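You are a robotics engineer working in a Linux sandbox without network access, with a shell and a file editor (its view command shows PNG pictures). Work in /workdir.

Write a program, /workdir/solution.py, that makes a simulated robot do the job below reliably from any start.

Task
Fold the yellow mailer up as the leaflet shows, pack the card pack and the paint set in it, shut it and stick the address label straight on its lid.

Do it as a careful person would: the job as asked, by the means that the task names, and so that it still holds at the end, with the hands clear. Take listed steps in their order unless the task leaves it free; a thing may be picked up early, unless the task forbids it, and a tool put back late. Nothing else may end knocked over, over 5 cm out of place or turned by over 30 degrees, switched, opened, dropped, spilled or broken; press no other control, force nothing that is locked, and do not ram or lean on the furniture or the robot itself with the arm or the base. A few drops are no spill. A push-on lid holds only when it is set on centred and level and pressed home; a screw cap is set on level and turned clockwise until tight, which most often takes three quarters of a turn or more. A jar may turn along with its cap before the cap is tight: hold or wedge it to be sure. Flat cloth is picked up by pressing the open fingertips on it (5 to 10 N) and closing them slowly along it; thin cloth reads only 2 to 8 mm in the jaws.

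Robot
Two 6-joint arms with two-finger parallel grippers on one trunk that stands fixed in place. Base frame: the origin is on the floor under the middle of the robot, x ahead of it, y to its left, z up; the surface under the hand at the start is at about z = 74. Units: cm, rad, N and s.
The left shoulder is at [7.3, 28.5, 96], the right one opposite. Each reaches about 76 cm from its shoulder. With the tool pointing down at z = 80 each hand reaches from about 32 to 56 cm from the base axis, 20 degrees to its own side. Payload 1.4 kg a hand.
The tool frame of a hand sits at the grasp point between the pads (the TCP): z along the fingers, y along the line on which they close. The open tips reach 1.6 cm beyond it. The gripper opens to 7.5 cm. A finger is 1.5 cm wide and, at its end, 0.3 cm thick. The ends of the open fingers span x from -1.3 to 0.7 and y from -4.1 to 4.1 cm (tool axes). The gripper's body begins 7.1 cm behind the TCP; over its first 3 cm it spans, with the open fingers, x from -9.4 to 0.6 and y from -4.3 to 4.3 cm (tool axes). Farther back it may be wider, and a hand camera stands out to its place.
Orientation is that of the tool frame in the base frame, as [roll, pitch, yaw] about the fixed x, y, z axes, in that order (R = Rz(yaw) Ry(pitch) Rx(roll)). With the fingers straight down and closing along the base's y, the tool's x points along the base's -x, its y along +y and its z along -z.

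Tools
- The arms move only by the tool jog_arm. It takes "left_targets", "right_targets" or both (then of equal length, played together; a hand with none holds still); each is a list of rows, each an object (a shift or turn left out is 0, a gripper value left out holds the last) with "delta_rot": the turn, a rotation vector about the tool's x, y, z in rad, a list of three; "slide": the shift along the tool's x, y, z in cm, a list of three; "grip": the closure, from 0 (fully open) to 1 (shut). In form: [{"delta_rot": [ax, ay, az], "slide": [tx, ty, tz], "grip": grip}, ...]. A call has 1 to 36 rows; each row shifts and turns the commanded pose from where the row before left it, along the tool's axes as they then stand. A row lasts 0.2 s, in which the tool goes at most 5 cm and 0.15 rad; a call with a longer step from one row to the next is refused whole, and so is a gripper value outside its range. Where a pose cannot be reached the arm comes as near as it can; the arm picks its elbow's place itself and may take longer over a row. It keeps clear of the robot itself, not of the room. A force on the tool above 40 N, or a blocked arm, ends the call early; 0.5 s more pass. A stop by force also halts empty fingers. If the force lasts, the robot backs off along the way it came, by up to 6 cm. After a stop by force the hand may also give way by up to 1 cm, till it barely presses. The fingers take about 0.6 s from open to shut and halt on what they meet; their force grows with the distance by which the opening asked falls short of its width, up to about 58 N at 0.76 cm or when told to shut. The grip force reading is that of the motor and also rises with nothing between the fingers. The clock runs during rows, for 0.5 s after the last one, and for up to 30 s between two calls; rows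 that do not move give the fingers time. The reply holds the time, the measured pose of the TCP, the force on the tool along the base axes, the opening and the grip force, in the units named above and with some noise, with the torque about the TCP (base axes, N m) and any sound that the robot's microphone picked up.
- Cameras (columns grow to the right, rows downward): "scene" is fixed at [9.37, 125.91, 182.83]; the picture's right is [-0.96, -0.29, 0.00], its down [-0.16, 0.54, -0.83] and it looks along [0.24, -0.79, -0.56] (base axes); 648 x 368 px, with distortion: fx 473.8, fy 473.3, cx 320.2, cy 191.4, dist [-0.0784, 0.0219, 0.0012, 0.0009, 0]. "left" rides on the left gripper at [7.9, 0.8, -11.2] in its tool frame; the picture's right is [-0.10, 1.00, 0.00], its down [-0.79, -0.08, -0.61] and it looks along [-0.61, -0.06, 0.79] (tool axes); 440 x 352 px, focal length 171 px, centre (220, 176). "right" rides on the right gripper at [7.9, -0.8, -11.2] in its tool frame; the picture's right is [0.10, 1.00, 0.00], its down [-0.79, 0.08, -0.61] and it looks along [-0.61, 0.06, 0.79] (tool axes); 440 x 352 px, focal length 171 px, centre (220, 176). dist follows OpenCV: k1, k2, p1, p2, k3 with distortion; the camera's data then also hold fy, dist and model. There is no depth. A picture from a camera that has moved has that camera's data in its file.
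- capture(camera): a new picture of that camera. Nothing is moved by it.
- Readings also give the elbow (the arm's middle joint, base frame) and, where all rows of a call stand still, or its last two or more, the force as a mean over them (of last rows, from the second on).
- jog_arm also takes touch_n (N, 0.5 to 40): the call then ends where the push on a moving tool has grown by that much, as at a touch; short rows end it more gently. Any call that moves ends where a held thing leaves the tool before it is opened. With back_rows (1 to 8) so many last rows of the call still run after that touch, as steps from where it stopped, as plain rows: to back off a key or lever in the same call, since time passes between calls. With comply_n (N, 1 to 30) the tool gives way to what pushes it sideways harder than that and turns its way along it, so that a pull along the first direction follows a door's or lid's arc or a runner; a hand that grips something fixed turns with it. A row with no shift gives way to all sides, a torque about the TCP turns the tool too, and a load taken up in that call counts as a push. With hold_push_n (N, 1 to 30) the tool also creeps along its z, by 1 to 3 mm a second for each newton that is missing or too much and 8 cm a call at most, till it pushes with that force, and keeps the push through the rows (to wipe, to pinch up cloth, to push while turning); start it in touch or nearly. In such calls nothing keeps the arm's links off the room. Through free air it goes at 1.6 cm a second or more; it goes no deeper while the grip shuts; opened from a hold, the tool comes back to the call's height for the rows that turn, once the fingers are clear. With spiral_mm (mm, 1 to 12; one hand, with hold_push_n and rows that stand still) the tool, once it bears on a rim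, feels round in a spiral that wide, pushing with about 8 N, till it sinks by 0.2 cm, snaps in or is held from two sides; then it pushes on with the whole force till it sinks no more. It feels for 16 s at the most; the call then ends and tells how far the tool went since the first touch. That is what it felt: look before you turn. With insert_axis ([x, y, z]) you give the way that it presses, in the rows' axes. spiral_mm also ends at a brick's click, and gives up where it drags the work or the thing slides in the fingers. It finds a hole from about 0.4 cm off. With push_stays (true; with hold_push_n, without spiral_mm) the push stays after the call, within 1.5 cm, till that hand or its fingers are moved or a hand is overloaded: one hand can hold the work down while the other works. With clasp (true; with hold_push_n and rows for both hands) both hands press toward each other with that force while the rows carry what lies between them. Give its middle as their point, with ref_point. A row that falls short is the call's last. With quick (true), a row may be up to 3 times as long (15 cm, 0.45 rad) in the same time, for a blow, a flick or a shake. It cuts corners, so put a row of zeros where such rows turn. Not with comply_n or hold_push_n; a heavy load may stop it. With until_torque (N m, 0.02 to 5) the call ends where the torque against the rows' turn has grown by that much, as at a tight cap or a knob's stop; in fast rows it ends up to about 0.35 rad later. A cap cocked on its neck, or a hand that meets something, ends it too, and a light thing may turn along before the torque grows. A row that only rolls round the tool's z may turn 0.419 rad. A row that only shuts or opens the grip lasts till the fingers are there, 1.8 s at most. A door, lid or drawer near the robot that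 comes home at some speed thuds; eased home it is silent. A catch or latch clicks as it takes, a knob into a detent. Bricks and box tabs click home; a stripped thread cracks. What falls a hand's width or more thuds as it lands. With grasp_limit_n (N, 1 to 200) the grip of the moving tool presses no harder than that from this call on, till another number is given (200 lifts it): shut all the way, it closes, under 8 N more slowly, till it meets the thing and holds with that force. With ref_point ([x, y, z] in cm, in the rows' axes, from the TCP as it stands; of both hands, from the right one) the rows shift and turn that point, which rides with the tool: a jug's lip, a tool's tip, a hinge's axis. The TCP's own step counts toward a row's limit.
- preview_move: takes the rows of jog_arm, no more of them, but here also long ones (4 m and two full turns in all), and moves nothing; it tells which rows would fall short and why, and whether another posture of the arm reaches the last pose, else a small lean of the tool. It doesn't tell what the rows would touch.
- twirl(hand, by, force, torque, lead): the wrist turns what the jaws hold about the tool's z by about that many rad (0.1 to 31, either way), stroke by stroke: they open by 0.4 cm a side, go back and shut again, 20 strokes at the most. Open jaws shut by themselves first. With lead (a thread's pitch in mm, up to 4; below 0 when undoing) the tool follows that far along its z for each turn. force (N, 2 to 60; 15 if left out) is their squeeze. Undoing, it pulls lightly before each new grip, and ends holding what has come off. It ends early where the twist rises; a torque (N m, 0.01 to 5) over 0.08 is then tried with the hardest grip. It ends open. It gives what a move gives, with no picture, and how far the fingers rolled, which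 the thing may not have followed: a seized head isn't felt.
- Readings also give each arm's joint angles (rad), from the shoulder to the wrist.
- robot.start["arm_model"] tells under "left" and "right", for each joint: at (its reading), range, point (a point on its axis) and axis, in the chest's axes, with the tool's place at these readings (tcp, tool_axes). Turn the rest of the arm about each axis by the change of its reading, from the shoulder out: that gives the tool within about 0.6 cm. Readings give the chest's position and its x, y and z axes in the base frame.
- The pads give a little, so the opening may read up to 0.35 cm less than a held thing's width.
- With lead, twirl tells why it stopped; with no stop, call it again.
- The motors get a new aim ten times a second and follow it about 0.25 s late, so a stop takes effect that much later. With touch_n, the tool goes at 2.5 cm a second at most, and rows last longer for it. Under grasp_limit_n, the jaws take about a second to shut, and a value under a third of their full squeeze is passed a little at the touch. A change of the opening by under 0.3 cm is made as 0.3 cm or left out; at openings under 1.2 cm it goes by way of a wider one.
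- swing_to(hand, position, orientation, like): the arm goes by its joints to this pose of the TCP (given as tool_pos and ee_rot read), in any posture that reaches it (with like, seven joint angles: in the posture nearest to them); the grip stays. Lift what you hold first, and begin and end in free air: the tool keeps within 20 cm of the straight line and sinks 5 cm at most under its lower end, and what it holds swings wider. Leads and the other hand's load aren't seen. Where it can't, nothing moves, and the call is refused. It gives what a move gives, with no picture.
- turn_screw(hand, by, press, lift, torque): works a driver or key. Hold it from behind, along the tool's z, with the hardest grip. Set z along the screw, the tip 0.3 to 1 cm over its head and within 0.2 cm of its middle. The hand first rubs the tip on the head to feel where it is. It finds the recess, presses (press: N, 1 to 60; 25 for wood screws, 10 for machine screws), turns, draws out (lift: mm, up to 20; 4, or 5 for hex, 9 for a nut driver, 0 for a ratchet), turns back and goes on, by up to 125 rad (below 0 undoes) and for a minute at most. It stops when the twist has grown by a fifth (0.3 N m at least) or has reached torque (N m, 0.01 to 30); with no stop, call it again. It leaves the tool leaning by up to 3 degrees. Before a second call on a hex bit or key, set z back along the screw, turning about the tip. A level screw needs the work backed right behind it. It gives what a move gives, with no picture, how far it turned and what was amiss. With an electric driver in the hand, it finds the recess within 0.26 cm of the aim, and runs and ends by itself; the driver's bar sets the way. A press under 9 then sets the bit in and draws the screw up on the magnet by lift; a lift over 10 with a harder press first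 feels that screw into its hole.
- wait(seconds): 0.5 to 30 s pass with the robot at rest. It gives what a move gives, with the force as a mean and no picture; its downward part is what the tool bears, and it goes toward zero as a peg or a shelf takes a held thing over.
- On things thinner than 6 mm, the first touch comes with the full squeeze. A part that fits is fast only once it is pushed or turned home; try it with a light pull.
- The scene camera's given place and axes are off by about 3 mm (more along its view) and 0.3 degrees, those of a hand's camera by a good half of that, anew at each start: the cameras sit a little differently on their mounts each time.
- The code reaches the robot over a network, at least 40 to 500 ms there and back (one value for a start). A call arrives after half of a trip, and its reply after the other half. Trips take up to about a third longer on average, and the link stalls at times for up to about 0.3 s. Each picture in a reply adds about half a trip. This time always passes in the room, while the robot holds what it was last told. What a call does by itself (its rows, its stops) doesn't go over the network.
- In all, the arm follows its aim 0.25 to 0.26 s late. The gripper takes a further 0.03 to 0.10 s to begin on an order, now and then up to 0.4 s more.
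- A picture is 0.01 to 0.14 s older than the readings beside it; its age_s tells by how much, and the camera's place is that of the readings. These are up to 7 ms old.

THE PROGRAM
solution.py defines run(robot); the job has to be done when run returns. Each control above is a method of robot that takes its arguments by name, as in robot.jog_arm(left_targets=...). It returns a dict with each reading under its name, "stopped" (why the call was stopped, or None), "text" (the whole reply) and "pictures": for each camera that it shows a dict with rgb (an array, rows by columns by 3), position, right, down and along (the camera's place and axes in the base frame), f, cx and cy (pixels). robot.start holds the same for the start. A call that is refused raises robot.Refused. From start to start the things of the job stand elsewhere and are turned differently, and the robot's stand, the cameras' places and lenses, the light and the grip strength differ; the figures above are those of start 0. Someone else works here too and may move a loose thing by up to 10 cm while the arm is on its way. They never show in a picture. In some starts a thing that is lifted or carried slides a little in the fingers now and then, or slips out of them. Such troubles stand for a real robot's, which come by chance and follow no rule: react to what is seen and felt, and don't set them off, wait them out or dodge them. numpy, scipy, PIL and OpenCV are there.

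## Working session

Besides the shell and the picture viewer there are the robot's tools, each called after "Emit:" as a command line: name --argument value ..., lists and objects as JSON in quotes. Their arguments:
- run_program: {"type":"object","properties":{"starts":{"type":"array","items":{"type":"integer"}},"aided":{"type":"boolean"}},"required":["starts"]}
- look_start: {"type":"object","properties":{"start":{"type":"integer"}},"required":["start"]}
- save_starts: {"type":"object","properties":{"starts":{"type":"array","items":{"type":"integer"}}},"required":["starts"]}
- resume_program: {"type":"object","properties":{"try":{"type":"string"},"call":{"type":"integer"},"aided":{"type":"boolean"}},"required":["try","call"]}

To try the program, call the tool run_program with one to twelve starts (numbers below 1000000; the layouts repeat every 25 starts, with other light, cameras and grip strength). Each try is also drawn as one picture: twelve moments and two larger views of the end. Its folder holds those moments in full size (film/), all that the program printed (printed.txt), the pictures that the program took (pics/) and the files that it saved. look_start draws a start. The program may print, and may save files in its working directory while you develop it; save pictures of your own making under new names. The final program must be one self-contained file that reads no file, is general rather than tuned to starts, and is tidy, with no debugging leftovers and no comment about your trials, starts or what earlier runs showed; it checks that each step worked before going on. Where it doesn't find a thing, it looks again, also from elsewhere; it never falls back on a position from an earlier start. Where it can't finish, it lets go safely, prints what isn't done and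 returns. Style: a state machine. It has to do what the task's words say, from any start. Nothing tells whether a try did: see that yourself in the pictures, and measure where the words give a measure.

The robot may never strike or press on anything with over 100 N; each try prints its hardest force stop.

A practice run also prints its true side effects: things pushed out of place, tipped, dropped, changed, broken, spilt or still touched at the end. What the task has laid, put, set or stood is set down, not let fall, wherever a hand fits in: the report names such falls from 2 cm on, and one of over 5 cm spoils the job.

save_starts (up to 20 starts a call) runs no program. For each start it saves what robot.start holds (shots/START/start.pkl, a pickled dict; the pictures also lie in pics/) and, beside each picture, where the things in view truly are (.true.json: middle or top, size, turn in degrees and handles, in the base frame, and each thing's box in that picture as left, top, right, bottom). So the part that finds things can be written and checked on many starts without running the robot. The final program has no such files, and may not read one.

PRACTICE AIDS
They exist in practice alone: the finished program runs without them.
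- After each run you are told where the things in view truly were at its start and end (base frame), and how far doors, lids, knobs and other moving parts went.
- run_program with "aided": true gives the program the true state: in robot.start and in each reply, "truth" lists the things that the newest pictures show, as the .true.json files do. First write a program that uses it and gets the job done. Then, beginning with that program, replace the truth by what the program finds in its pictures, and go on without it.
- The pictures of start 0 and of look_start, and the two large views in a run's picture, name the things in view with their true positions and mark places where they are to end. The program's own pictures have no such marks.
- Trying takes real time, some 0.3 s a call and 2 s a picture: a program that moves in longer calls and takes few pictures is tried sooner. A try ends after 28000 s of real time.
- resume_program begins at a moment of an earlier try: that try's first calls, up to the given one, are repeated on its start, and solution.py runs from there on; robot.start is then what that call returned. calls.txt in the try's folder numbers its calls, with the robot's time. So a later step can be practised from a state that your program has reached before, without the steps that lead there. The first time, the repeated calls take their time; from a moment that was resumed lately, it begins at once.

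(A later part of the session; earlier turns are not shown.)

Emit:
run_program --starts '[53,55,59,60,62,63,14,66,67,68,69,70]' --aided true

```text
start 53: the program ran to its end; ended at 490 s after 277 calls; force stops 1, the hardest at 40 N; side effects: none; picture: runs/072_start53/film.png
truly, at the start (base frame, cm): yellow mailer middle [36.5, -7.1, 74.1], turned -32.0 degrees; card pack middle [33.6, -36.0, 76.0], turned -171.0 degrees; yellow mailer inside top [36.7, -6.8, 74.3], turned -32.0 degrees; paint set middle [34.4, -45.9, 76.0], turned -178.0 degrees; address label middle [35.0, 31.7, 81.5], turned -122.0 degrees; label feeder middle [38.2, 29.6, 77.7], turned -122.0 degrees; folded painting t-shirt middle [37.0, 51.5, 77.1], turned -89.0 degrees; small goods board middle [34.0, -41.0, 74.5], turned -175.0 degrees; folded painting t-shirt middle [38.0, 51.9, 75.0], turned -91.0 degrees; yellow mailer right front ear middle [41.8, -20.7, 74.1], turned to -0.0 degrees (shut 90.0, open 0.0); yellow mailer front wall middle [31.8, -14.7, 74.1], turned to 0.0 degrees (shut 90.0, open 0.0); yellow mailer right outer wall middle [47.1, -13.6, 74.1], turned to -0.0 degrees (shut 90.0, open 0.0); yellow mailer left front ear middle [22.0, -8.5, 74.1], turned to -0.0 degrees (shut 90.0, open 0.0); yellow mailer right wall top middle [49.9, -15.4, 74.1], turned to 0.0 degrees (shut 90.0, open 0.0); yellow mailer right inner wall middle [52.8, -17.1, 74.1], turned to 0.0 degrees (shut 90.0, open 0.0); yellow mailer left lid wing middle [37.0, 13.6, 74.1], turned to 0.0 degrees (shut 90.0, open 0.0)
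truly, at the end (base frame, cm): yellow mailer middle [35.0, -7.0, 74.2], turned -99.0 degrees; card pack middle [33.6, -36.0, 76.0], turned -171.0 degrees; yellow mailer inside top [35.4, -7.1, 74.3], turned -99.0 degrees; paint set middle [34.4, -45.9, 76.0], turned -178.0 degrees; address label middle [35.0, 31.7, 81.5], turned -122.0 degrees; yellow mailer left front ear middle [29.4, 5.6, 76.7], turned to -0.0 degrees (shut 90.0, open 0.0); yellow mailer left outer wall middle [36.9, 5.3, 74.2], turned to -0.1 degrees (shut 90.0, open 0.0); yellow mailer left wall top middle [37.4, 8.6, 74.2], turned to -1.1 degrees (shut 90.0, open 0.0); yellow mailer left inner wall middle [37.8, 11.3, 75.9], turned to 37.8 degrees (shut 90.0, open 0.0); yellow mailer left back ear middle [45.2, 1.7, 76.5], turned to 62.4 degrees (shut 90.0, open 0.0); yellow mailer front wall middle [27.6, -5.9, 76.8], turned to 58.8 degrees (shut 90.0, open 0.0); yellow mailer back wall middle [43.8, -8.4, 74.2], turned to -0.1 degrees (shut 90.0, open 0.0); yellow mailer right inner wall middle [32.3, -24.0, 77.0], turned to 67.8 degrees (shut 90.0, open 0.0); yellow mailer left lid wing middle [54.2, 0.6, 74.2], turned to 0.3 degrees (shut 90.0, open 0.0); yellow mailer right wall top middle [32.6, -22.6, 74.2], turned to -0.3 degrees (shut 90.0, open 0.0); yellow mailer right front ear middle [25.9, -17.4, 76.7], turned to 0.1 degrees (shut 90.0, open 0.0)
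truly, parts that move: yellow mailer right front ear turns from 90 (shut) to 0 (open) degrees: -0 at the start, -0 to 0.1 on the way, 0.1 at the end; yellow mailer front wall turns from 90 (shut) to 0 (open) degrees: 0 at the start, 0 to 118.3 on the way, 58.8 at the end; yellow mailer right outer wall turns from 90 (shut) to 0 (open) degrees: -0 at the start, -0.2 to 1.5 on the way, 0.1 at the end; yellow mailer left front ear turns from 90 (shut) to 0 (open) degrees: -0 at the start, -0 to -0 on the way, -0 at the end; yellow mailer right wall top turns from 90 (shut) to 0 (open) degrees: 0 at the start, -0.6 to 7.8 on the way, -0.3 at the end; yellow mailer right inner wall turns from 90 (shut) to 0 (open) degrees: 0 at the start, 0 to 133.9 on the way, 67.8 at the end; yellow mailer left lid wing turns from 90 (shut) to 0 (open) degrees: 0 at the start, 0 to 0.3 on the way, 0.3 at the end; yellow mailer left back ear turns from 90 (shut) to 0 (open) degrees: 0 at the start, 0 to 123.5 on the way, 62.4 at the end
END crease the left inner wall

start 55: the program ran to its end; ended at 1365 s after 771 calls; force stops 0; side effects: none; picture: runs/072_start55/film.png
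truly, at the start (base frame, cm): yellow mailer middle [43.7, -10.3, 74.1], turned -114.0 degrees; card pack middle [47.5, -42.8, 76.0], turned -72.0 degrees; yellow mailer inside top [44.1, -10.4, 74.3], turned -114.0 degrees; paint set middle [57.3, -40.4, 76.0], turned -79.0 degrees; address label middle [48.3, 19.3, 81.5], turned -87.0 degrees; yellow mailer right inner wall middle [35.9, -27.7, 74.1], turned to 0.0 degrees (shut 90.0, open 0.0); yellow mailer right wall top middle [37.2, -24.7, 74.1], turned to 0.0 degrees (shut 90.0, open 0.0); yellow mailer front wall middle [35.6, -6.6, 74.1], turned to 0.0 degrees (shut 90.0, open 0.0); yellow mailer right front ear middle [30.9, -17.3, 74.1], turned to -0.0 degrees (shut 90.0, open 0.0); yellow mailer right outer wall middle [38.6, -21.6, 74.1], turned to -0.0 degrees (shut 90.0, open 0.0); yellow mailer left front ear middle [40.4, 3.9, 74.1], turned to -0.0 degrees (shut 90.0, open 0.0); yellow mailer right back ear middle [47.0, -24.5, 74.1], turned to 0.0 degrees (shut 90.0, open 0.0); yellow mailer left outer wall middle [48.8, 1.0, 74.1], turned to -0.0 degrees (shut 90.0, open 0.0); yellow mailer left wall top middle [50.2, 4.1, 74.1], turned to 0.0 degrees (shut 90.0, open 0.0); yellow mailer left inner wall middle [51.5, 7.2, 74.1], turned to 0.0 degrees (shut 90.0, open 0.0); yellow mailer back wall middle [51.9, -13.9, 74.1], turned to -0.0 degrees (shut 90.0, open 0.0)
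truly, at the end (base frame, cm): address label middle [47.0, -9.3, 80.2], turned -91.0 degrees; yellow mailer right wall top middle [46.9, -18.7, 80.3], turned to 86.2 degrees (shut 90.0, open 0.0); folded painting t-shirt middle [47.0, 41.5, 77.1], turned -89.0 degrees; yellow mailer right outer wall middle [46.9, -19.0, 77.2], turned to 89.6 degrees (shut 90.0, open 0.0); yellow mailer right inner wall middle [46.9, -18.3, 77.3], turned to 93.1 degrees (shut 90.0, open 0.0); folded painting t-shirt middle [48.0, 41.9, 75.0], turned -91.0 degrees; label feeder middle [52.1, 19.5, 77.7], turned -87.0 degrees; yellow mailer front wall middle [41.2, -9.5, 77.2], turned to 89.3 degrees (shut 90.0, open 0.0); yellow mailer lid middle [47.2, -9.7, 80.0], turned to 91.2 degrees (shut 90.0, open 0.0); small goods board middle [52.4, -41.6, 74.5], turned -76.0 degrees; yellow mailer left wall top middle [47.4, -0.6, 80.4], turned to 73.6 degrees (shut 90.0, open 0.0); yellow mailer left outer wall middle [47.5, -0.3, 77.2], turned to 89.8 degrees (shut 90.0, open 0.0); yellow mailer left inner wall middle [47.4, -1.0, 77.4], turned to 105.5 degrees (shut 90.0, open 0.0)
truly, parts that move: yellow mailer right inner wall turns from 90 (shut) to 0 (open) degrees: 0 at the start, 0 to 139.4 on the way, 93.1 at the end; yellow mailer right wall top turns from 90 (shut) to 0 (open) degrees: 0 at the start, -2.2 to 90.7 on the way, 86.2 at the end; yellow mailer front wall turns from 90 (shut) to 0 (open) degrees: 0 at the start, 0 to 144.7 on the way, 89.3 at the end; yellow mailer right front ear turns from 90 (shut) to 0 (open) degrees: -0 at the start, -22.2 to 168.9 on the way, 89.6 at the end; yellow mailer right outer wall turns from 90 (shut) to 0 (open) degrees: -0 at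 the start, -0.2 to 90.6 on the way, 89.6 at the end; yellow mailer left front ear turns from 90 (shut) to 0 (open) degrees: -0 at the start, -22.2 to 161.8 on the way, 89.5 at the end; yellow mailer right back ear turns from 90 (shut) to 0 (open) degrees: 0 at the start, 0 to 166.5 on the way, 89.5 at the end; yellow mailer left outer wall turns from 90 (shut) to 0 (open) degrees: -0 at the start, -0.2 to 101.6 on the way, 89.8 at the end
END None

start 59: the program ran to its end; ended at 1194 s after 725 calls; force stops 1, the hardest at 40 N; side effects: none; picture: runs/072_start59/film.png
truly, at the start (base frame, cm): yellow mailer middle [40.5, -1.9, 74.1], turned -127.0 degrees; card pack middle [33.0, -32.0, 76.0], turned -96.0 degrees; yellow mailer inside top [40.8, -2.1, 74.3], turned -127.0 degrees; paint set middle [42.8, -33.8, 76.0], turned -103.0 degrees; address label middle [45.7, 30.0, 81.5], turned -73.0 degrees; yellow mailer right inner wall middle [29.0, -17.1, 74.1], turned to 0.0 degrees (shut 90.0, open 0.0); yellow mailer right wall top middle [31.0, -14.5, 74.1], turned to 0.0 degrees (shut 90.0, open 0.0); yellow mailer right back ear middle [40.5, -16.5, 74.1], turned to 0.0 degrees (shut 90.0, open 0.0); small goods board middle [37.9, -32.9, 74.5], turned -100.0 degrees; yellow mailer right outer wall middle [33.0, -11.8, 74.1], turned to -0.0 degrees (shut 90.0, open 0.0); yellow mailer front wall middle [33.4, 3.5, 74.1], turned to 0.0 degrees (shut 90.0, open 0.0); yellow mailer right lid wing middle [48.4, -21.0, 74.1], turned to 0.0 degrees (shut 90.0, open 0.0); yellow mailer right front ear middle [26.5, -5.8, 74.1], turned to -0.0 degrees (shut 90.0, open 0.0); yellow mailer left front ear middle [40.5, 12.7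, 74.1], turned to -0.0 degrees (shut 90.0, open 0.0); yellow mailer back wall middle [47.7, -7.3, 74.1], turned to -0.0 degrees (shut 90.0, open 0.0); yellow mailer lid middle [54.7, -12.6, 74.1], turned to -0.0 degrees (shut 90.0, open 0.0)
truly, at the end (base frame, cm): yellow mailer middle [58.4, 0.8, 74.1], turned -96.0 degrees; card pack middle [57.4, -2.3, 75.2], turned 176.0 degrees; yellow mailer inside top [58.8, 0.7, 74.3], turned -96.0 degrees; paint set middle [58.3, 4.3, 75.2], turned 172.0 degrees; address label middle [45.7, 30.0, 81.5], turned -73.0 degrees; small goods board middle [37.9, -32.9, 74.5], turned -100.0 degrees; label feeder middle [49.3, 31.1, 77.7], turned -73.0 degrees; folded painting t-shirt middle [42.0, 51.5, 77.1], turned -89.0 degrees; folded painting t-shirt middle [43.0, 51.9, 75.0], turned -91.0 degrees; yellow mailer left front ear middle [51.2, 11.7, 77.0], turned to -67.4 degrees (shut 90.0, open 0.0); yellow mailer right lid wing middle [58.1, -7.2, 83.8], turned to 95.3 degrees (shut 90.0, open 0.0); yellow mailer right wall top middle [57.4, -8.2, 80.3], turned to 76.7 degrees (shut 90.0, open 0.0); yellow mailer right outer wall middle [57.4, -8.5, 77.2], turned to 89.7 degrees (shut 90.0, open 0.0); yellow mailer right inner wall middle [57.4, -7.8, 77.4], turned to 102.4 degrees (shut 90.0, open 0.0); yellow mailer left lid wing middle [59.9, 8.8, 83.8], turned to 90.5 degrees (shut 90.0, open 0.0); yellow mailer left wall top middle [59.4, 9.7, 80.3], turned to 74.8 degrees (shut 90.0, open 0.0)
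truly, parts that move: yellow mailer right inner wall turns from 90 (shut) to 0 (open) degrees: 0 at the start, 0 to 141 on the way, 102.4 at the end; yellow mailer right wall top turns from 90 (shut) to 0 (open) degrees: 0 at the start, -2.1 to 88.7 on the way, 76.7 at the end; yellow mailer right back ear turns from 90 (shut) to 0 (open) degrees: 0 at the start, 0 to 169 on the way, 89.5 at the end; yellow mailer right outer wall turns from 90 (shut) to 0 (open) degrees: -0 at the start, -0.1 to 90.6 on the way, 89.7 at the end; yellow mailer front wall turns from 90 (shut) to 0 (open) degrees: 0 at the start, 0 to 158.3 on the way, 88.4 at the end; yellow mailer right lid wing turns from 90 (shut) to 0 (open) degrees: 0 at the start, 0 to 172 on the way, 95.3 at the end; yellow mailer right front ear turns from 90 (shut) to 0 (open) degrees: -0 at the start, -68.9 to 151.6 on the way, 89.5 at the end; yellow mailer left front ear turns from 90 (shut) to 0 (open) degrees: -0 at the start, -73.5 to 0.1 on the way, -67.4 at the end
END make room to finish

start 60: the program ran to its end; ended at 1287 s after 824 calls; force stops 1, the hardest at 40 N; side effects: parcel lid is still touched; parcel flap is still touched; picture: runs/072_start60/film.png
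truly, at the start (base frame, cm): yellow mailer middle [41.2, -6.3, 74.1], turned -79.0 degrees; card pack middle [31.2, -38.0, 76.0], turned -168.0 degrees; yellow mailer inside top [41.6, -6.2, 74.3], turned -79.0 degrees; paint set middle [32.5, -47.9, 76.0], turned -175.0 degrees; address label middle [43.5, 23.0, 81.5], turned -94.0 degrees; yellow mailer left front ear middle [30.3, 3.4, 74.1], turned to -0.0 degrees (shut 90.0, open 0.0); yellow mailer right front ear middle [34.8, -19.4, 74.1], turned to -0.0 degrees (shut 90.0, open 0.0); yellow mailer left outer wall middle [38.8, 5.9, 74.1], turned to -0.0 degrees (shut 90.0, open 0.0); yellow mailer left wall top middle [38.2, 9.2, 74.1], turned to 0.0 degrees (shut 90.0, open 0.0); yellow mailer front wall middle [32.5, -8.0, 74.1], turned to 0.0 degrees (shut 90.0, open 0.0); yellow mailer left inner wall middle [37.5, 12.5, 74.1], turned to 0.0 degrees (shut 90.0, open 0.0); yellow mailer right wall top middle [44.3, -21.8, 74.1], turned to 0.0 degrees (shut 90.0, open 0.0); yellow mailer right inner wall middle [44.9, -25.0, 74.1], turned to 0.0 degrees (shut 90.0, open 0.0); yellow mailer right outer wall middle [43.6, -18.4, 74.1], turned to -0.0 degrees (shut 90.0, open 0.0); small goods board middle [31.8, -42.9, 74.5], turned -172.0 degrees; yellow mailer left back ear middle [47.6, 6.8, 74.1], turned to 0.0 degrees (shut 90.0, open 0.0)
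truly, at the end (base frame, cm): yellow mailer middle [32.8, -22.1, 80.2], turned -142.0 degrees; card pack middle [30.4, -25.1, 80.4], turned 133.0 degrees; paint set middle [34.9, -21.6, 81.6], turned 130.0 degrees; address label middle [43.5, 23.0, 81.5], turned -94.0 degrees; yellow mailer tuck flap middle [34.1, -28.8, 96.1], turned to 110.5 degrees (shut 90.0, open 0.0); yellow mailer right lid wing middle [28.3, -32.8, 89.9], turned to 94.3 degrees (shut 90.0, open 0.0); yellow mailer lid middle [35.9, -29.5, 91.0], turned to -1.3 degrees (shut 90.0, open 0.0); yellow mailer right wall top middle [25.3, -28.9, 84.4], turned to 77.9 degrees (shut 90.0, open 0.0); yellow mailer left lid wing middle [40.7, -22.9, 93.1], turned to 92.0 degrees (shut 90.0, open 0.0); yellow mailer back wall middle [36.3, -27.3, 82.5], turned to 87.7 degrees (shut 90.0, open 0.0); yellow mailer right inner wall middle [25.9, -28.0, 81.7], turned to 101.3 degrees (shut 90.0, open 0.0); yellow mailer right outer wall middle [25.3, -28.4, 81.3], turned to 89.7 degrees (shut 90.0, open 0.0); yellow mailer front wall middle [28.8, -18.2, 83.8], turned to 90.5 degrees (shut 90.0, open 0.0); yellow mailer left inner wall middle [40.1, -17.2, 88.1], turned to 84.4 degrees (shut 90.0, open 0.0); yellow mailer left front ear middle [37.3, -14.8, 85.1], turned to 92.5 degrees (shut 90.0, open 0.0); yellow mailer left wall top middle [42.4, -15.2, 87.8], turned to 32.9 degrees (shut 90.0, open 0.0)
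truly, parts that move: yellow mailer left front ear turns from 90 (shut) to 0 (open) degrees: -0 at the start, -24.3 to 168.6 on the way, 92.5 at the end; yellow mailer right front ear turns from 90 (shut) to 0 (open) degrees: -0 at the start, -24.3 to 172 on the way, 89.5 at the end; yellow mailer left outer wall turns from 90 (shut) to 0 (open) degrees: -0 at the start, -0.3 to 101.9 on the way, 50.4 at the end; yellow mailer left wall top turns from 90 (shut) to 0 (open) degrees: 0 at the start, -2.2 to 80.4 on the way, 32.9 at the end; yellow mailer front wall turns from 90 (shut) to 0 (open) degrees: 0 at the start, 0 to 145.4 on the way, 90.5 at the end; yellow mailer left inner wall turns from 90 (shut) to 0 (open) degrees: 0 at the start, -5 to 136.6 on the way, 84.4 at the end; yellow mailer right wall top turns from 90 (shut) to 0 (open) degrees: 0 at the start, -2.4 to 90.8 on the way, 77.9 at the end; yellow mailer right inner wall turns from 90 (shut) to 0 (open) degrees: 0 at the start, -0.2 to 139 on the way, 101.3 at the end
END make room to finish

start 62: the program ran to its end; ended at 1416 s after 810 calls; force stops 2, the hardest at 40 N; side effects: none; picture: runs/072_start62/film.png
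truly, at the start (base frame, cm): yellow mailer middle [39.2, -0.8, 74.1], turned 43.0 degrees; card pack middle [31.4, -26.7, 76.0], turned -84.0 degrees; yellow mailer inside top [38.9, -0.6, 74.3], turned 43.0 degrees; paint set middle [41.4, -26.5, 76.0], turned -91.0 degrees; address label middle [36.7, 33.0, 81.5], turned -76.0 degrees; yellow mailer back wall middle [33.0, 5.7, 74.1], turned to -0.0 degrees (shut 90.0, open 0.0); yellow mailer lid middle [27.0, 12.1, 74.1], turned to -0.0 degrees (shut 90.0, open 0.0); yellow mailer right lid wing middle [34.6, 19.3, 74.1], turned to 0.0 degrees (shut 90.0, open 0.0); yellow mailer right back ear middle [41.6, 13.5, 74.1], turned to 0.0 degrees (shut 90.0, open 0.0); yellow mailer left lid wing middle [19.4, 5.0, 74.1], turned to 0.0 degrees (shut 90.0, open 0.0); yellow mailer tuck flap middle [21.3, 18.2, 74.1], turned to -0.0 degrees (shut 90.0, open 0.0); yellow mailer left back ear middle [24.7, -2.4, 74.1], turned to 0.0 degrees (shut 90.0, open 0.0); yellow mailer left wall top middle [27.7, -11.7, 74.1], turned to 0.0 degrees (shut 90.0, open 0.0); yellow mailer left inner wall middle [25.3, -13.9, 74.1], turned to 0.0 degrees (shut 90.0, open 0.0); yellow mailer left outer wall middle [30.2, -9.3, 74.1], turned to -0.0 degrees (shut 90.0, open 0.0); yellow mailer right outer wall middle [48.2, 7.6, 74.1], turned to -0.0 degrees (shut 90.0, open 0.0)
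truly, at the end (base frame, cm): yellow mailer middle [42.5, -0.4, 74.1], turned -81.0 degrees; card pack middle [43.3, -3.2, 75.2], turned -169.0 degrees; yellow mailer inside top [42.8, -0.3, 74.3], turned -81.0 degrees; paint set middle [42.2, 3.3, 75.2], turned -170.0 degrees; address label middle [36.7, 33.0, 81.5], turned -76.0 degrees; yellow mailer tuck flap middle [48.7, 0.7, 94.4], turned to 0.0 degrees (shut 90.0, open 0.0); yellow mailer lid middle [48.5, 0.6, 86.0], turned to -1.0 degrees (shut 90.0, open 0.0); yellow mailer left lid wing middle [46.8, 10.9, 86.1], turned to 0.2 degrees (shut 90.0, open 0.0); yellow mailer left wall top middle [41.0, 8.5, 80.3], turned to 79.4 degrees (shut 90.0, open 0.0); yellow mailer left inner wall middle [41.1, 8.2, 77.4], turned to 99.8 degrees (shut 90.0, open 0.0); yellow mailer left outer wall middle [41.0, 8.9, 77.2], turned to 89.6 degrees (shut 90.0, open 0.0); yellow mailer front wall middle [36.7, -1.3, 77.2], turned to 90.4 degrees (shut 90.0, open 0.0); yellow mailer back wall middle [48.3, 0.6, 77.2], turned to 89.4 degrees (shut 90.0, open 0.0); yellow mailer right lid wing middle [50.2, -9.7, 86.1], turned to -1.2 degrees (shut 90.0, open 0.0); yellow mailer right wall top middle [43.9, -9.3, 80.3], turned to 77.2 degrees (shut 90.0, open 0.0); yellow mailer right inner wall middle [43.8, -8.9, 77.4], turned to 102.0 degrees (shut 90.0, open 0.0)
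truly, parts that move: yellow mailer back wall turns from 90 (shut) to 0 (open) degrees: -0 at the start, -0.8 to 92.4 on the way, 89.4 at the end; yellow mailer lid turns from 90 (shut) to 0 (open) degrees: -0 at the start, -1.7 to 1 on the way, -1 at the end; yellow mailer right lid wing turns from 90 (shut) to 0 (open) degrees: 0 at the start, -1.3 to 1.2 on the way, -1.2 at the end; yellow mailer right back ear turns from 90 (shut) to 0 (open) degrees: 0 at the start, 0 to 167.2 on the way, 89.5 at the end; yellow mailer left lid wing turns from 90 (shut) to 0 (open) degrees: 0 at the start, 0 to 0.3 on the way, 0.2 at the end; yellow mailer tuck flap turns from 90 (shut) to 0 (open) degrees: -0 at the start, -0 to 0.1 on the way, 0 at the end; yellow mailer left back ear turns from 90 (shut) to 0 (open) degrees: 0 at the start, 0 to 170.8 on the way, 89.5 at the end; yellow mailer left wall top turns from 90 (shut) to 0 (open) degrees: 0 at the start, -2.4 to 89.1 on the way, 79.4 at the end
END stopped

start 63: the program ran to its end; ended at 1082 s after 622 calls; force stops 2, the hardest at 40 N; side effects: none; picture: runs/072_start63/film.png
truly, at the start (base frame, cm): yellow mailer middle [36.6, -8.9, 74.1], turned -57.0 degrees; card pack middle [29.7, -43.2, 76.0], turned -83.0 degrees; yellow mailer inside top [37.0, -8.7, 74.3], turned -57.0 degrees; paint set middle [39.7, -42.7, 76.0], turned -90.0 degrees; address label middle [36.3, 25.4, 81.5], turned -110.0 degrees; yellow mailer left outer wall middle [29.8, 1.4, 74.1], turned to -0.0 degrees (shut 90.0, open 0.0); yellow mailer left wall top middle [27.9, 4.2, 74.1], turned to 0.0 degrees (shut 90.0, open 0.0); yellow mailer left front ear middle [22.9, -4.1, 74.1], turned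 to -0.0 degrees (shut 90.0, open 0.0); yellow mailer left inner wall middle [26.1, 7.0, 74.1], turned to 0.0 degrees (shut 90.0, open 0.0); small goods board middle [34.7, -42.9, 74.5], turned -87.0 degrees; yellow mailer right front ear middle [35.7, -23.5, 74.1], turned to -0.0 degrees (shut 90.0, open 0.0); yellow mailer left back ear middle [37.6, 5.6, 74.1], turned to 0.0 degrees (shut 90.0, open 0.0); yellow mailer front wall middle [29.2, -13.9, 74.1], turned to 0.0 degrees (shut 90.0, open 0.0); yellow mailer right inner wall middle [47.2, -24.9, 74.1], turned to 0.0 degrees (shut 90.0, open 0.0); yellow mailer right wall top middle [45.3, -22.1, 74.1], turned to 0.0 degrees (shut 90.0, open 0.0); yellow mailer back wall middle [44.1, -4.0, 74.1], turned to -0.0 degrees (shut 90.0, open 0.0)
truly, at the end (base frame, cm): yellow mailer middle [40.8, -6.3, 77.6], turned -99.0 degrees; card pack middle [29.7, -43.2, 76.0], turned -83.0 degrees; yellow mailer inside top [41.2, -6.4, 77.5], turned -99.0 degrees; paint set middle [39.7, -42.7, 76.0], turned -90.0 degrees; address label middle [36.3, 25.4, 81.5], turned -110.0 degrees; yellow mailer right back ear middle [46.6, -17.4, 76.9], turned to 68.9 degrees (shut 90.0, open 0.0); yellow mailer right inner wall middle [39.6, -23.6, 80.0], turned to 67.0 degrees (shut 90.0, open 0.0); yellow mailer right lid wing middle [55.6, -19.4, 75.3], turned to 0.9 degrees (shut 90.0, open 0.0); yellow mailer right outer wall middle [38.8, -18.6, 77.7], turned to 0.4 degrees (shut 90.0, open 0.0); yellow mailer right wall top middle [38.3, -21.9, 77.7], turned to -0.1 degrees (shut 90.0, open 0.0); yellow mailer right front ear middle [34.5, -17.0, 84.0], turned to -8.7 degrees (shut 90.0, open 0.0); yellow mailer lid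 middle [57.2, -9.1, 75.2], turned to -1.0 degrees (shut 90.0, open 0.0); yellow mailer back wall middle [48.6, -7.6, 74.5], turned to 41.2 degrees (shut 90.0, open 0.0); yellow mailer front wall middle [36.9, -5.7, 84.0], turned to 69.1 degrees (shut 90.0, open 0.0); label feeder middle [39.8, 24.2, 77.7], turned -110.0 degrees; yellow mailer tuck flap middle [65.5, -10.5, 75.9], turned to -0.0 degrees (shut 90.0, open 0.0)
truly, parts that move: yellow mailer left outer wall turns from 90 (shut) to 0 (open) degrees: -0 at the start, -0.2 to 102.9 on the way, 40.5 at the end; yellow mailer left wall top turns from 90 (shut) to 0 (open) degrees: 0 at the start, -2.3 to 83 on the way, 40.7 at the end; yellow mailer left front ear turns from 90 (shut) to 0 (open) degrees: -0 at the start, -27.1 to 166.2 on the way, 73.1 at the end; yellow mailer left inner wall turns from 90 (shut) to 0 (open) degrees: 0 at the start, -6.1 to 139.7 on the way, 65.2 at the end; yellow mailer right front ear turns from 90 (shut) to 0 (open) degrees: -0 at the start, -27.1 to -0 on the way, -8.7 at the end; yellow mailer left back ear turns from 90 (shut) to 0 (open) degrees: 0 at the start, 0 to 160.4 on the way, 88.2 at the end; yellow mailer front wall turns from 90 (shut) to 0 (open) degrees: 0 at the start, 0 to 146.3 on the way, 69.1 at the end; yellow mailer right inner wall turns from 90 (shut) to 0 (open) degrees: 0 at the start, -0.1 to 133.5 on the way, 67 at the end
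END make room to fold the first side

start 14: the program ran to its end; ended at 1074 s after 668 calls; force stops 0; side effects: none; picture: runs/072_start14/film.png
truly, at the start (base frame, cm): yellow mailer middle [48.9, -10.4, 74.1], turned -113.0 degrees; card pack middle [41.9, -46.3, 76.0], turned -76.0 degrees; yellow mailer inside top [49.2, -10.5, 74.3], turned -113.0 degrees; paint set middle [51.8, -44.4, 76.0], turned -83.0 degrees; address label middle [50.5, 19.4, 81.5], turned -70.0 degrees; yellow mailer front wall middle [40.6, -6.9, 74.1], turned to 0.0 degrees (shut 90.0, open 0.0); yellow mailer left front ear middle [45.3, 3.8, 74.1], turned to -0.0 degrees (shut 90.0, open 0.0); yellow mailer right front ear middle [36.2, -17.6, 74.1], turned to -0.0 degrees (shut 90.0, open 0.0); yellow mailer left outer wall middle [53.7, 1.1, 74.1], turned to -0.0 degrees (shut 90.0, open 0.0); yellow mailer right outer wall middle [44.0, -21.8, 74.1], turned to -0.0 degrees (shut 90.0, open 0.0); yellow mailer left wall top middle [55.0, 4.2, 74.1], turned to 0.0 degrees (shut 90.0, open 0.0); yellow mailer right wall top middle [42.7, -24.9, 74.1], turned to 0.0 degrees (shut 90.0, open 0.0); yellow mailer left inner wall middle [56.3, 7.2, 74.1], turned to 0.0 degrees (shut 90.0, open 0.0); label feeder middle [54.1, 20.8, 77.7], turned -70.0 degrees; yellow mailer right inner wall middle [41.4, -27.9, 74.1], turned to 0.0 degrees (shut 90.0, open 0.0); small goods board middle [46.9, -45.3, 74.5], turned -80.0 degrees
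truly, at the end (base frame, cm): yellow mailer middle [43.0, -8.3, 74.1], turned -90.0 degrees; card pack middle [42.9, -11.6, 75.2], turned 2.0 degrees; address label middle [50.5, 19.4, 81.5], turned -70.0 degrees; yellow mailer right wall top middle [42.9, -17.4, 80.3], turned to 78.1 degrees (shut 90.0, open 0.0); yellow mailer right lid wing middle [42.5, -16.5, 79.6], turned to 91.8 degrees (shut 90.0, open 0.0); yellow mailer right outer wall middle [42.9, -17.7, 77.2], turned to 89.7 degrees (shut 90.0, open 0.0); yellow mailer lid middle [43.2, -8.3, 81.7], turned to 73.6 degrees (shut 90.0, open 0.0); yellow mailer tuck flap middle [37.5, -8.3, 80.5], turned to 101.4 degrees (shut 90.0, open 0.0); yellow mailer front wall middle [37.1, -8.3, 77.2], turned to 89.3 degrees (shut 90.0, open 0.0); small goods board middle [46.9, -45.3, 74.5], turned -80.0 degrees; folded painting t-shirt middle [47.0, 41.5, 77.1], turned -89.0 degrees; yellow mailer left lid wing middle [42.6, -0.3, 79.6], turned to 94.6 degrees (shut 90.0, open 0.0); yellow mailer left wall top middle [43.1, 0.7, 80.3], turned to 77.1 degrees (shut 90.0, open 0.0); folded painting t-shirt middle [48.0, 41.9, 75.0], turned -91.0 degrees; yellow mailer left outer wall middle [43.1, 1.0, 77.2], turned to 89.7 degrees (shut 90.0, open 0.0); label feeder middle [54.1, 20.8, 77.7], turned -70.0 degrees
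truly, parts that move: yellow mailer front wall turns from 90 (shut) to 0 (open) degrees: 0 at the start, 0 to 146.2 on the way, 89.3 at the end; yellow mailer left front ear turns from 90 (shut) to 0 (open) degrees: -0 at the start, -26.5 to 161 on the way, 89.5 at the end; yellow mailer right front ear turns from 90 (shut) to 0 (open) degrees: -0 at the start, -26.5 to 171.8 on the way, 89.5 at the end; yellow mailer left outer wall turns from 90 (shut) to 0 (open) degrees: -0 at the start, -0.2 to 100.8 on the way, 89.7 at the end; yellow mailer right outer wall turns from 90 (shut) to 0 (open) degrees: -0 at the start, -0.2 to 90.6 on the way, 89.7 at the end; yellow mailer left wall top turns from 90 (shut) to 0 (open) degrees: 0 at the start, -2.5 to 91.7 on the way, 77.1 at the end; yellow mailer right wall top turns from 90 (shut) to 0 (open) degrees: 0 at the start, -2.4 to 85.4 on the way, 78.1 at the end; yellow mailer left inner wall turns from 90 (shut) to 0 (open) degrees: 0 at the start, 0 to 136.9 on the way, 102.1 at the end
END fold the right wing

start 66: the program ran to its end; ended at 1407 s after 800 calls; force stops 0; side effects: parcel flap is still touched; picture: runs/072_start66/film.png
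truly, at the start (base frame, cm): yellow mailer middle [45.8, -15.0, 74.1], turned -119.0 degrees; card pack middle [30.3, -47.0, 76.0], turned -89.0 degrees; yellow mailer inside top [46.1, -15.2, 74.3], turned -119.0 degrees; paint set middle [40.3, -47.6, 76.0], turned -96.0 degrees; address label middle [40.2, 22.8, 81.5], turned -117.0 degrees; yellow mailer right inner wall middle [36.5, -31.7, 74.1], turned to 0.0 degrees (shut 90.0, open 0.0); yellow mailer right wall top middle [38.1, -28.8, 74.1], turned to 0.0 degrees (shut 90.0, open 0.0); yellow mailer front wall middle [38.0, -10.7, 74.1], turned to 0.0 degrees (shut 90.0, open 0.0); yellow mailer right outer wall middle [39.7, -25.8, 74.1], turned to -0.0 degrees (shut 90.0, open 0.0); yellow mailer left front ear middle [43.7, -0.6, 74.1], turned to -0.0 degrees (shut 90.0, open 0.0); yellow mailer right front ear middle [32.4, -20.9, 74.1], turned to -0.0 degrees (shut 90.0, open 0.0); small goods board middle [35.3, -47.3, 74.5], turned -93.0 degrees; yellow mailer right back ear middle [47.8, -29.4, 74.1], turned to 0.0 degrees (shut 90.0, open 0.0); yellow mailer left outer wall middle [51.8, -4.2, 74.1], turned to -0.0 degrees (shut 90.0, open 0.0); label feeder middle [43.6, 21.1, 77.7], turned -117.0 degrees; yellow mailer right lid wing middle [56.3, -32.8, 74.1], turned to 0.0 degrees (shut 90.0, open 0.0)
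truly, at the end (base frame, cm): address label middle [57.2, -11.1, 82.1], turned -95.0 degrees; yellow mailer tuck flap middle [49.9, -11.1, 83.1], turned to 12.3 degrees (shut 90.0, open 0.0); yellow mailer lid middle [58.1, -12.1, 81.6], turned to 74.7 degrees (shut 90.0, open 0.0); yellow mailer front wall middle [52.0, -11.4, 77.2], turned to 89.8 degrees (shut 90.0, open 0.0); yellow mailer right lid wing middle [56.5, -19.9, 79.5], turned to 95.8 degrees (shut 90.0, open 0.0); yellow mailer right wall top middle [56.8, -21.0, 80.3], turned to 82.2 degrees (shut 90.0, open 0.0); yellow mailer back wall middle [63.7, -12.7, 77.2], turned to 91.2 degrees (shut 90.0, open 0.0); yellow mailer right inner wall middle [56.9, -20.6, 77.3], turned to 97.1 degrees (shut 90.0, open 0.0); yellow mailer right outer wall middle [56.8, -21.3, 77.2], turned to 89.6 degrees (shut 90.0, open 0.0); mailer leaflet middle [83.9, -13.1, 87.3], turned -75.0 degrees; label feeder middle [43.6, 21.0, 77.7], turned -117.0 degrees; small goods board middle [35.3, -47.3, 74.5], turned -93.0 degrees
truly, parts that move: yellow mailer right inner wall turns from 90 (shut) to 0 (open) degrees: 0 at the start, 0 to 139 on the way, 97.1 at the end; yellow mailer right wall top turns from 90 (shut) to 0 (open) degrees: 0 at the start, -2.3 to 88.9 on the way, 82.2 at the end; yellow mailer front wall turns from 90 (shut) to 0 (open) degrees: 0 at the start, 0 to 147.2 on the way, 89.8 at the end; yellow mailer right outer wall turns from 90 (shut) to 0 (open) degrees: -0 at the start, -0.2 to 90.6 on the way, 89.6 at the end; yellow mailer left front ear turns from 90 (shut) to 0 (open) degrees: -0 at the start, -27.9 to 165.6 on the way, 89.5 at the end; yellow mailer right front ear turns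 from 90 (shut) to 0 (open) degrees: -0 at the start, -27.9 to 172 on the way, 89.5 at the end; yellow mailer right back ear turns from 90 (shut) to 0 (open) degrees: 0 at the start, 0 to 139.8 on the way, 89.5 at the end; yellow mailer left outer wall turns from 90 (shut) to 0 (open) degrees: -0 at the start, -0.1 to 100.3 on the way, 89.7 at the end
END stopped

start 67: the program ran to its end; ended at 1337 s after 810 calls; force stops 0; side effects: none; picture: runs/072_start67/film.png
truly, at the start (base frame, cm): yellow mailer middle [39.6, 10.6, 74.1], turned -81.0 degrees; card pack middle [58.6, -23.1, 76.0], turned 96.0 degrees; yellow mailer inside top [40.0, 10.7, 74.3], turned -81.0 degrees; paint set middle [48.6, -23.3, 76.0], turned 89.0 degrees; address label middle [41.4, 42.8, 81.5], turned -98.0 degrees; yellow mailer right front ear middle [32.6, -2.2, 74.1], turned to -0.0 degrees (shut 90.0, open 0.0); yellow mailer left outer wall middle [37.8, 22.9, 74.1], turned to -0.0 degrees (shut 90.0, open 0.0); yellow mailer left front ear middle [29.2, 20.8, 74.1], turned to -0.0 degrees (shut 90.0, open 0.0); yellow mailer front wall middle [30.8, 9.3, 74.1], turned to 0.0 degrees (shut 90.0, open 0.0); yellow mailer left wall top middle [37.3, 26.2, 74.1], turned to 0.0 degrees (shut 90.0, open 0.0); yellow mailer right wall top middle [42.0, -5.0, 74.1], turned to 0.0 degrees (shut 90.0, open 0.0); yellow mailer right inner wall middle [42.4, -8.3, 74.1], turned to 0.0 degrees (shut 90.0, open 0.0); yellow mailer right outer wall middle [41.5, -1.6, 74.1], turned to -0.0 degrees (shut 90.0, open 0.0); yellow mailer left back ear middle [46.6, 23.4, 74.1], turned to 0.0 degrees (shut 90.0, open 0.0); yellow mailer left inner wall middle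 [36.8, 29.5, 74.1], turned to 0.0 degrees (shut 90.0, open 0.0); yellow mailer back wall middle [48.5, 12.0, 74.1], turned to -0.0 degrees (shut 90.0, open 0.0)
truly, at the end (base frame, cm): yellow mailer middle [60.9, 2.2, 74.1], turned -88.0 degrees; card pack middle [60.6, -1.7, 75.2], turned 7.0 degrees; yellow mailer inside top [61.3, 2.2, 74.3], turned -88.0 degrees; paint set middle [60.3, 5.5, 75.2], turned 2.0 degrees; address label middle [41.4, 42.8, 81.5], turned -98.0 degrees; yellow mailer left lid wing middle [61.3, 10.3, 83.7], turned to 93.0 degrees (shut 90.0, open 0.0); yellow mailer left wall top middle [60.6, 11.2, 80.3], turned to 84.3 degrees (shut 90.0, open 0.0); yellow mailer left front ear middle [57.3, 11.1, 77.1], turned to 89.5 degrees (shut 90.0, open 0.0); yellow mailer left outer wall middle [60.6, 11.5, 77.2], turned to 89.6 degrees (shut 90.0, open 0.0); yellow mailer left inner wall middle [60.7, 10.8, 77.3], turned to 95.0 degrees (shut 90.0, open 0.0); yellow mailer tuck flap middle [58.0, 2.1, 91.4], turned to 11.3 degrees (shut 90.0, open 0.0); yellow mailer lid middle [63.4, 2.2, 84.9], turned to 35.0 degrees (shut 90.0, open 0.0); yellow mailer front wall middle [55.0, 2.0, 77.2], turned to 89.5 degrees (shut 90.0, open 0.0); yellow mailer back wall middle [66.7, 2.3, 77.2], turned to 90.8 degrees (shut 90.0, open 0.0); yellow mailer right lid wing middle [61.7, -5.8, 83.7], turned to 94.5 degrees (shut 90.0, open 0.0); mailer leaflet middle [79.9, 18.9, 87.3], turned -83.0 degrees
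truly, parts that move: yellow mailer right front ear turns from 90 (shut) to 0 (open) degrees: -0 at the start, -69.5 to 156.5 on the way, 89.6 at the end; yellow mailer left outer wall turns from 90 (shut) to 0 (open) degrees: -0 at the start, -0.2 to 90.6 on the way, 89.6 at the end; yellow mailer left front ear turns from 90 (shut) to 0 (open) degrees: -0 at the start, -69.5 to 172 on the way, 89.5 at the end; yellow mailer front wall turns from 90 (shut) to 0 (open) degrees: 0 at the start, 0 to 158.5 on the way, 89.5 at the end; yellow mailer left wall top turns from 90 (shut) to 0 (open) degrees: 0 at the start, -2.4 to 89.3 on the way, 84.3 at the end; yellow mailer right wall top turns from 90 (shut) to 0 (open) degrees: 0 at the start, -2.3 to 89.6 on the way, 73.4 at the end; yellow mailer right inner wall turns from 90 (shut) to 0 (open) degrees: 0 at the start, -0.2 to 136.5 on the way, 105.7 at the end; yellow mailer right outer wall turns from 90 (shut) to 0 (open) degrees: -0 at the start, -0.2 to 94.9 on the way, 89.8 at the end
END make room to finish

start 68: the program ran to its end; ended at 901 s after 590 calls; force stops 1, the hardest at 40 N; side effects: none; picture: runs/072_start68/film.png
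truly, at the start (base frame, cm): yellow mailer middle [34.6, -13.4, 74.2], turned -104.0 degrees; card pack middle [29.4, -50.9, 76.0], turned 8.0 degrees; yellow mailer inside top [35.0, -13.5, 74.3], turned -104.0 degrees; paint set middle [28.7, -41.0, 76.1], turned 1.0 degrees; address label middle [41.2, 22.6, 81.5], turned -87.0 degrees; yellow mailer left front ear middle [28.9, 0.0, 74.2], turned to -0.0 degrees (shut 90.0, open 0.0); yellow mailer right inner wall middle [30.0, -32.0, 74.1], turned to -0.0 degrees (shut 90.0, open 0.0); yellow mailer right wall top middle [30.8, -28.8, 74.2], turned to -0.0 degrees (shut 90.0, open 0.0); yellow mailer front wall middle [26.0, -11.3, 74.2], turned to -0.0 degrees (shut 90.0, open 0.0); yellow mailer right outer wall middle [31.7, -25.5, 74.2], turned to 0.0 degrees (shut 90.0, open 0.0); yellow mailer left outer wall middle [37.6, -1.4, 74.2], turned to -0.0 degrees (shut 90.0, open 0.0); yellow mailer right front ear middle [23.3, -22.6, 74.2], turned to -0.0 degrees (shut 90.0, open 0.0); yellow mailer left wall top middle [38.4, 1.9, 74.2], turned to -0.0 degrees (shut 90.0, open 0.0); small goods board middle [29.1, -45.9, 74.6], turned 4.0 degrees; yellow mailer left inner wall middle [39.2, 5.1, 74.2], turned to -0.0 degrees (shut 90.0, open 0.0); yellow mailer right back ear middle [40.4, -26.8, 74.1], turned to 0.0 degrees (shut 90.0, open 0.0)
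truly, at the end (base frame, cm): yellow mailer middle [36.2, -7.5, 74.1], turned -82.0 degrees; card pack middle [37.4, -9.9, 75.2], turned 8.0 degrees; yellow mailer inside top [36.6, -7.4, 74.3], turned -82.0 degrees; paint set middle [28.7, -41.0, 76.0], turned 0.0 degrees; address label middle [41.2, 22.6, 81.5], turned -87.0 degrees; small goods board middle [29.1, -45.9, 74.5], turned 4.0 degrees; folded painting t-shirt middle [37.0, 41.5, 77.1], turned -89.0 degrees; yellow mailer right wall top middle [37.6, -16.4, 80.3], turned to 79.2 degrees (shut 90.0, open 0.0); label feeder middle [45.0, 22.8, 77.7], turned -87.0 degrees; yellow mailer right outer wall middle [37.6, -16.8, 77.2], turned to 89.6 degrees (shut 90.0, open 0.0); yellow mailer right lid wing middle [43.8, -17.0, 86.1], turned to 1.0 degrees (shut 90.0, open 0.0); yellow mailer right inner wall middle [37.5, -16.1, 77.4], turned to 100.0 degrees (shut 90.0, open 0.0); yellow mailer front wall middle [30.4, -8.4, 77.2], turned to 89.8 degrees (shut 90.0, open 0.0); yellow mailer left lid wing middle [40.8, 3.7, 86.1], turned to -1.2 degrees (shut 90.0, open 0.0); yellow mailer lid middle [42.3, -6.6, 86.0], turned to -0.6 degrees (shut 90.0, open 0.0); yellow mailer left wall top middle [34.9, 1.4, 80.3], turned to 74.8 degrees (shut 90.0, open 0.0)
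truly, parts that move: yellow mailer left front ear turns from 90 (shut) to 0 (open) degrees: -0 at the start, -27.9 to 156.3 on the way, 89.5 at the end; yellow mailer right inner wall turns from 90 (shut) to 0 (open) degrees: -0 at the start, -0.1 to 139.4 on the way, 100 at the end; yellow mailer right wall top turns from 90 (shut) to 0 (open) degrees: -0 at the start, -2.4 to 89.9 on the way, 79.2 at the end; yellow mailer front wall turns from 90 (shut) to 0 (open) degrees: -0 at the start, -0 to 147.1 on the way, 89.8 at the end; yellow mailer right outer wall turns from 90 (shut) to 0 (open) degrees: 0 at the start, -0.2 to 90.6 on the way, 89.6 at the end; yellow mailer left outer wall turns from 90 (shut) to 0 (open) degrees: -0 at the start, -0.5 to 101.9 on the way, 89.7 at the end; yellow mailer right front ear turns from 90 (shut) to 0 (open) degrees: -0 at the start, -27.9 to 158.6 on the way, 89.5 at the end; yellow mailer left wall top turns from 90 (shut) to 0 (open) degrees: -0 at the start, -2.9 to 81.2 on the way, 74.8 at the end
END pack the paint set

start 69: the program ran to its end; ended at 562 s after 287 calls; force stops 0; side effects: none; picture: runs/072_start69/film.png
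truly, at the start (base frame, cm): yellow mailer middle [33.5, 1.6, 74.1], turned -88.0 degrees; card pack middle [37.7, -39.7, 76.0], turned 29.0 degrees; yellow mailer inside top [33.9, 1.7, 74.3], turned -88.0 degrees; paint set middle [33.5, -30.6, 76.0], turned 22.0 degrees; address label middle [34.5, 36.2, 81.5], turned -107.0 degrees; yellow mailer left outer wall middle [33.0, 14.0, 74.1], turned to -0.0 degrees (shut 90.0, open 0.0); yellow mailer left wall top middle [32.9, 17.4, 74.1], turned to 0.0 degrees (shut 90.0, open 0.0); yellow mailer left front ear middle [24.2, 12.9, 74.1], turned to -0.0 degrees (shut 90.0, open 0.0); yellow mailer right inner wall middle [34.2, -17.5, 74.1], turned to 0.0 degrees (shut 90.0, open 0.0); small goods board middle [35.6, -35.2, 74.5], turned 25.0 degrees; yellow mailer left inner wall middle [32.8, 20.7, 74.1], turned to 0.0 degrees (shut 90.0, open 0.0); yellow mailer left back ear middle [41.9, 13.6, 74.1], turned to 0.0 degrees (shut 90.0, open 0.0); yellow mailer right wall top middle [34.1, -14.1, 74.1], turned to 0.0 degrees (shut 90.0, open 0.0); yellow mailer front wall middle [24.6, 1.3, 74.1], turned to 0.0 degrees (shut 90.0, open 0.0); yellow mailer back wall middle [42.5, 2.0, 74.1], turned to -0.0 degrees (shut 90.0, open 0.0); yellow mailer right outer wall middle [34.0, -10.7, 74.1], turned to -0.0 degrees (shut 90.0, open 0.0)
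truly, at the end (base frame, cm): yellow mailer middle [38.5, 0.1, 74.1], turned -105.0 degrees; card pack middle [37.7, -39.7, 76.0], turned 29.0 degrees; yellow mailer inside top [38.9, 0.0, 74.3], turned -105.0 degrees; paint set middle [33.1, -31.6, 76.0], turned 20.0 degrees; address label middle [34.5, 36.2, 81.5], turned -107.0 degrees; label feeder middle [38.2, 35.1, 77.7], turned -107.0 degrees; small goods board middle [35.6, -35.2, 74.5], turned 25.0 degrees; yellow mailer right inner wall middle [33.9, -17.0, 76.8], turned to 58.4 degrees (shut 90.0, open 0.0); yellow mailer left inner wall middle [42.3, 14.4, 82.0], turned to 25.7 degrees (shut 90.0, open 0.0); yellow mailer left front ear middle [33.9, 12.9, 76.8], turned to -32.5 degrees (shut 90.0, open 0.0); yellow mailer left wall top middle [42.0, 13.3, 78.9], turned to -1.5 degrees (shut 90.0, open 0.0); yellow mailer right outer wall middle [35.3, -11.9, 74.2], turned to 0.8 degrees (shut 90.0, open 0.0); yellow mailer right front ear middle [28.1, -8.8, 76.8], turned to -32.5 degrees (shut 90.0, open 0.0); yellow mailer left outer wall middle [41.4, 11.1, 76.4], turned to 47.8 degrees (shut 90.0, open 0.0); yellow mailer right back ear middle [44.4, -12.1, 76.5], turned to 62.5 degrees (shut 90.0, open 0.0); folded painting t-shirt middle [37.0, 56.5, 77.1], turned -89.0 degrees
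truly, parts that move: yellow mailer left outer wall turns from 90 (shut) to 0 (open) degrees: -0 at the start, -0.2 to 97.6 on the way, 47.8 at the end; yellow mailer left wall top turns from 90 (shut) to 0 (open) degrees: 0 at the start, -1.5 to 7.9 on the way, -1.5 at the end; yellow mailer left front ear turns from 90 (shut) to 0 (open) degrees: -0 at the start, -60.9 to 0.1 on the way, -32.5 at the end; yellow mailer right inner wall turns from 90 (shut) to 0 (open) degrees: 0 at the start, 0 to 116.3 on the way, 58.4 at the end; yellow mailer left inner wall turns from 90 (shut) to 0 (open) degrees: 0 at the start, 0 to 124.8 on the way, 25.7 at the end; yellow mailer left back ear turns from 90 (shut) to 0 (open) degrees: 0 at the start, 0 to 165.8 on the way, 92 at the end; yellow mailer right wall top turns from 90 (shut) to 0 (open) degrees: 0 at the start, -0.6 to 8.8 on the way, 0.2 at the end; yellow mailer front wall turns from 90 (shut) to 0 (open) degrees: 0 at the start, 0 to 156.4 on the way, 80.9 at the end
END raise the back wall

start 70: the program ran to its end; ended at 1403 s after 763 calls; force stops 4, the hardest at 45 N; side effects: none; picture: runs/072_start70/film.png
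truly, at the start (base frame, cm): yellow mailer middle [43.2, -6.2, 74.1], turned -119.0 degrees; card pack middle [43.0, -46.8, 76.0], turned 16.0 degrees; yellow mailer inside top [43.5, -6.4, 74.3], turned -119.0 degrees; paint set middle [41.0, -37.0, 76.0], turned 9.0 degrees; address label middle [41.3, 24.4, 81.5], turned -100.0 degrees; folded painting t-shirt middle [42.0, 46.5, 77.1], turned -89.0 degrees; folded painting t-shirt middle [43.0, 46.9, 75.0], turned -91.0 degrees; yellow mailer right inner wall middle [34.0, -23.0, 74.1], turned to 0.0 degrees (shut 90.0, open 0.0); yellow mailer right wall top middle [35.6, -20.1, 74.1], turned to 0.0 degrees (shut 90.0, open 0.0); yellow mailer right outer wall middle [37.2, -17.1, 74.1], turned to -0.0 degrees (shut 90.0, open 0.0); label feeder middle [45.0, 23.8, 77.7], turned -100.0 degrees; small goods board middle [42.0, -41.9, 74.5], turned 12.0 degrees; yellow mailer right front ear middle [29.9, -12.2, 74.1], turned to -0.0 degrees (shut 90.0, open 0.0); yellow mailer right back ear middle [45.4, -20.6, 74.1], turned to 0.0 degrees (shut 90.0, open 0.0); yellow mailer right lid wing middle [53.8, -23.9, 74.1], turned to 0.0 degrees (shut 90.0, open 0.0); yellow mailer front wall middle [35.3, -2.0, 74.1], turned to 0.0 degrees (shut 90.0, open 0.0)
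truly, at the end (base frame, cm): yellow mailer middle [38.1, -3.8, 74.1], turned -102.0 degrees; card pack middle [38.0, -7.2, 75.2], turned -10.0 degrees; yellow mailer inside top [38.5, -3.8, 74.3], turned -102.0 degrees; paint set middle [39.3, -0.7, 75.2], turned -11.0 degrees; address label middle [41.3, 24.4, 81.5], turned -100.0 degrees; yellow mailer right lid wing middle [41.9, -15.2, 86.1], turned to 0.9 degrees (shut 90.0, open 0.0); yellow mailer right wall top middle [36.3, -12.6, 80.3], turned to 86.2 degrees (shut 90.0, open 0.0); label feeder middle [45.0, 23.8, 77.7], turned -100.0 degrees; yellow mailer right outer wall middle [36.2, -12.9, 77.2], turned to 89.5 degrees (shut 90.0, open 0.0); yellow mailer right inner wall middle [36.3, -12.2, 77.3], turned to 93.1 degrees (shut 90.0, open 0.0); small goods board middle [42.0, -41.9, 74.5], turned 12.0 degrees; folded painting t-shirt middle [42.0, 46.5, 77.1], turned -89.0 degrees; yellow mailer tuck flap middle [44.3, -5.0, 94.4], turned to 0.0 degrees (shut 90.0, open 0.0); folded painting t-shirt middle [43.0, 46.9, 75.0], turned -91.0 degrees; yellow mailer lid middle [44.1, -5.0, 86.0], turned to -0.7 degrees (shut 90.0, open 0.0); yellow mailer left wall top middle [39.9, 5.1, 80.3], turned to 74.3 degrees (shut 90.0, open 0.0)
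truly, parts that move: yellow mailer right inner wall turns from 90 (shut) to 0 (open) degrees: 0 at the start, -0.2 to 137.2 on the way, 93.1 at the end; yellow mailer right wall top turns from 90 (shut) to 0 (open) degrees: 0 at the start, -4.4 to 90.2 on the way, 86.2 at the end; yellow mailer right outer wall turns from 90 (shut) to 0 (open) degrees: -0 at the start, -0.2 to 90.6 on the way, 89.5 at the end; yellow mailer right front ear turns from 90 (shut) to 0 (open) degrees: -0 at the start, -62.3 to 166.8 on the way, 89.5 at the end; yellow mailer right back ear turns from 90 (shut) to 0 (open) degrees: 0 at the start, 0 to 168.2 on the way, 89.5 at the end; yellow mailer right lid wing turns from 90 (shut) to 0 (open) degrees: 0 at the start, 0 to 1.4 on the way, 0.9 at the end; yellow mailer front wall turns from 90 (shut) to 0 (open) degrees: 0 at the start, 0 to 156.5 on the way, 89.3 at the end; yellow mailer back wall turns from 90 (shut) to 0 (open) degrees: -0 at the start, -0.6 to 92.3 on the way, 89.3 at the end
END stopped
```

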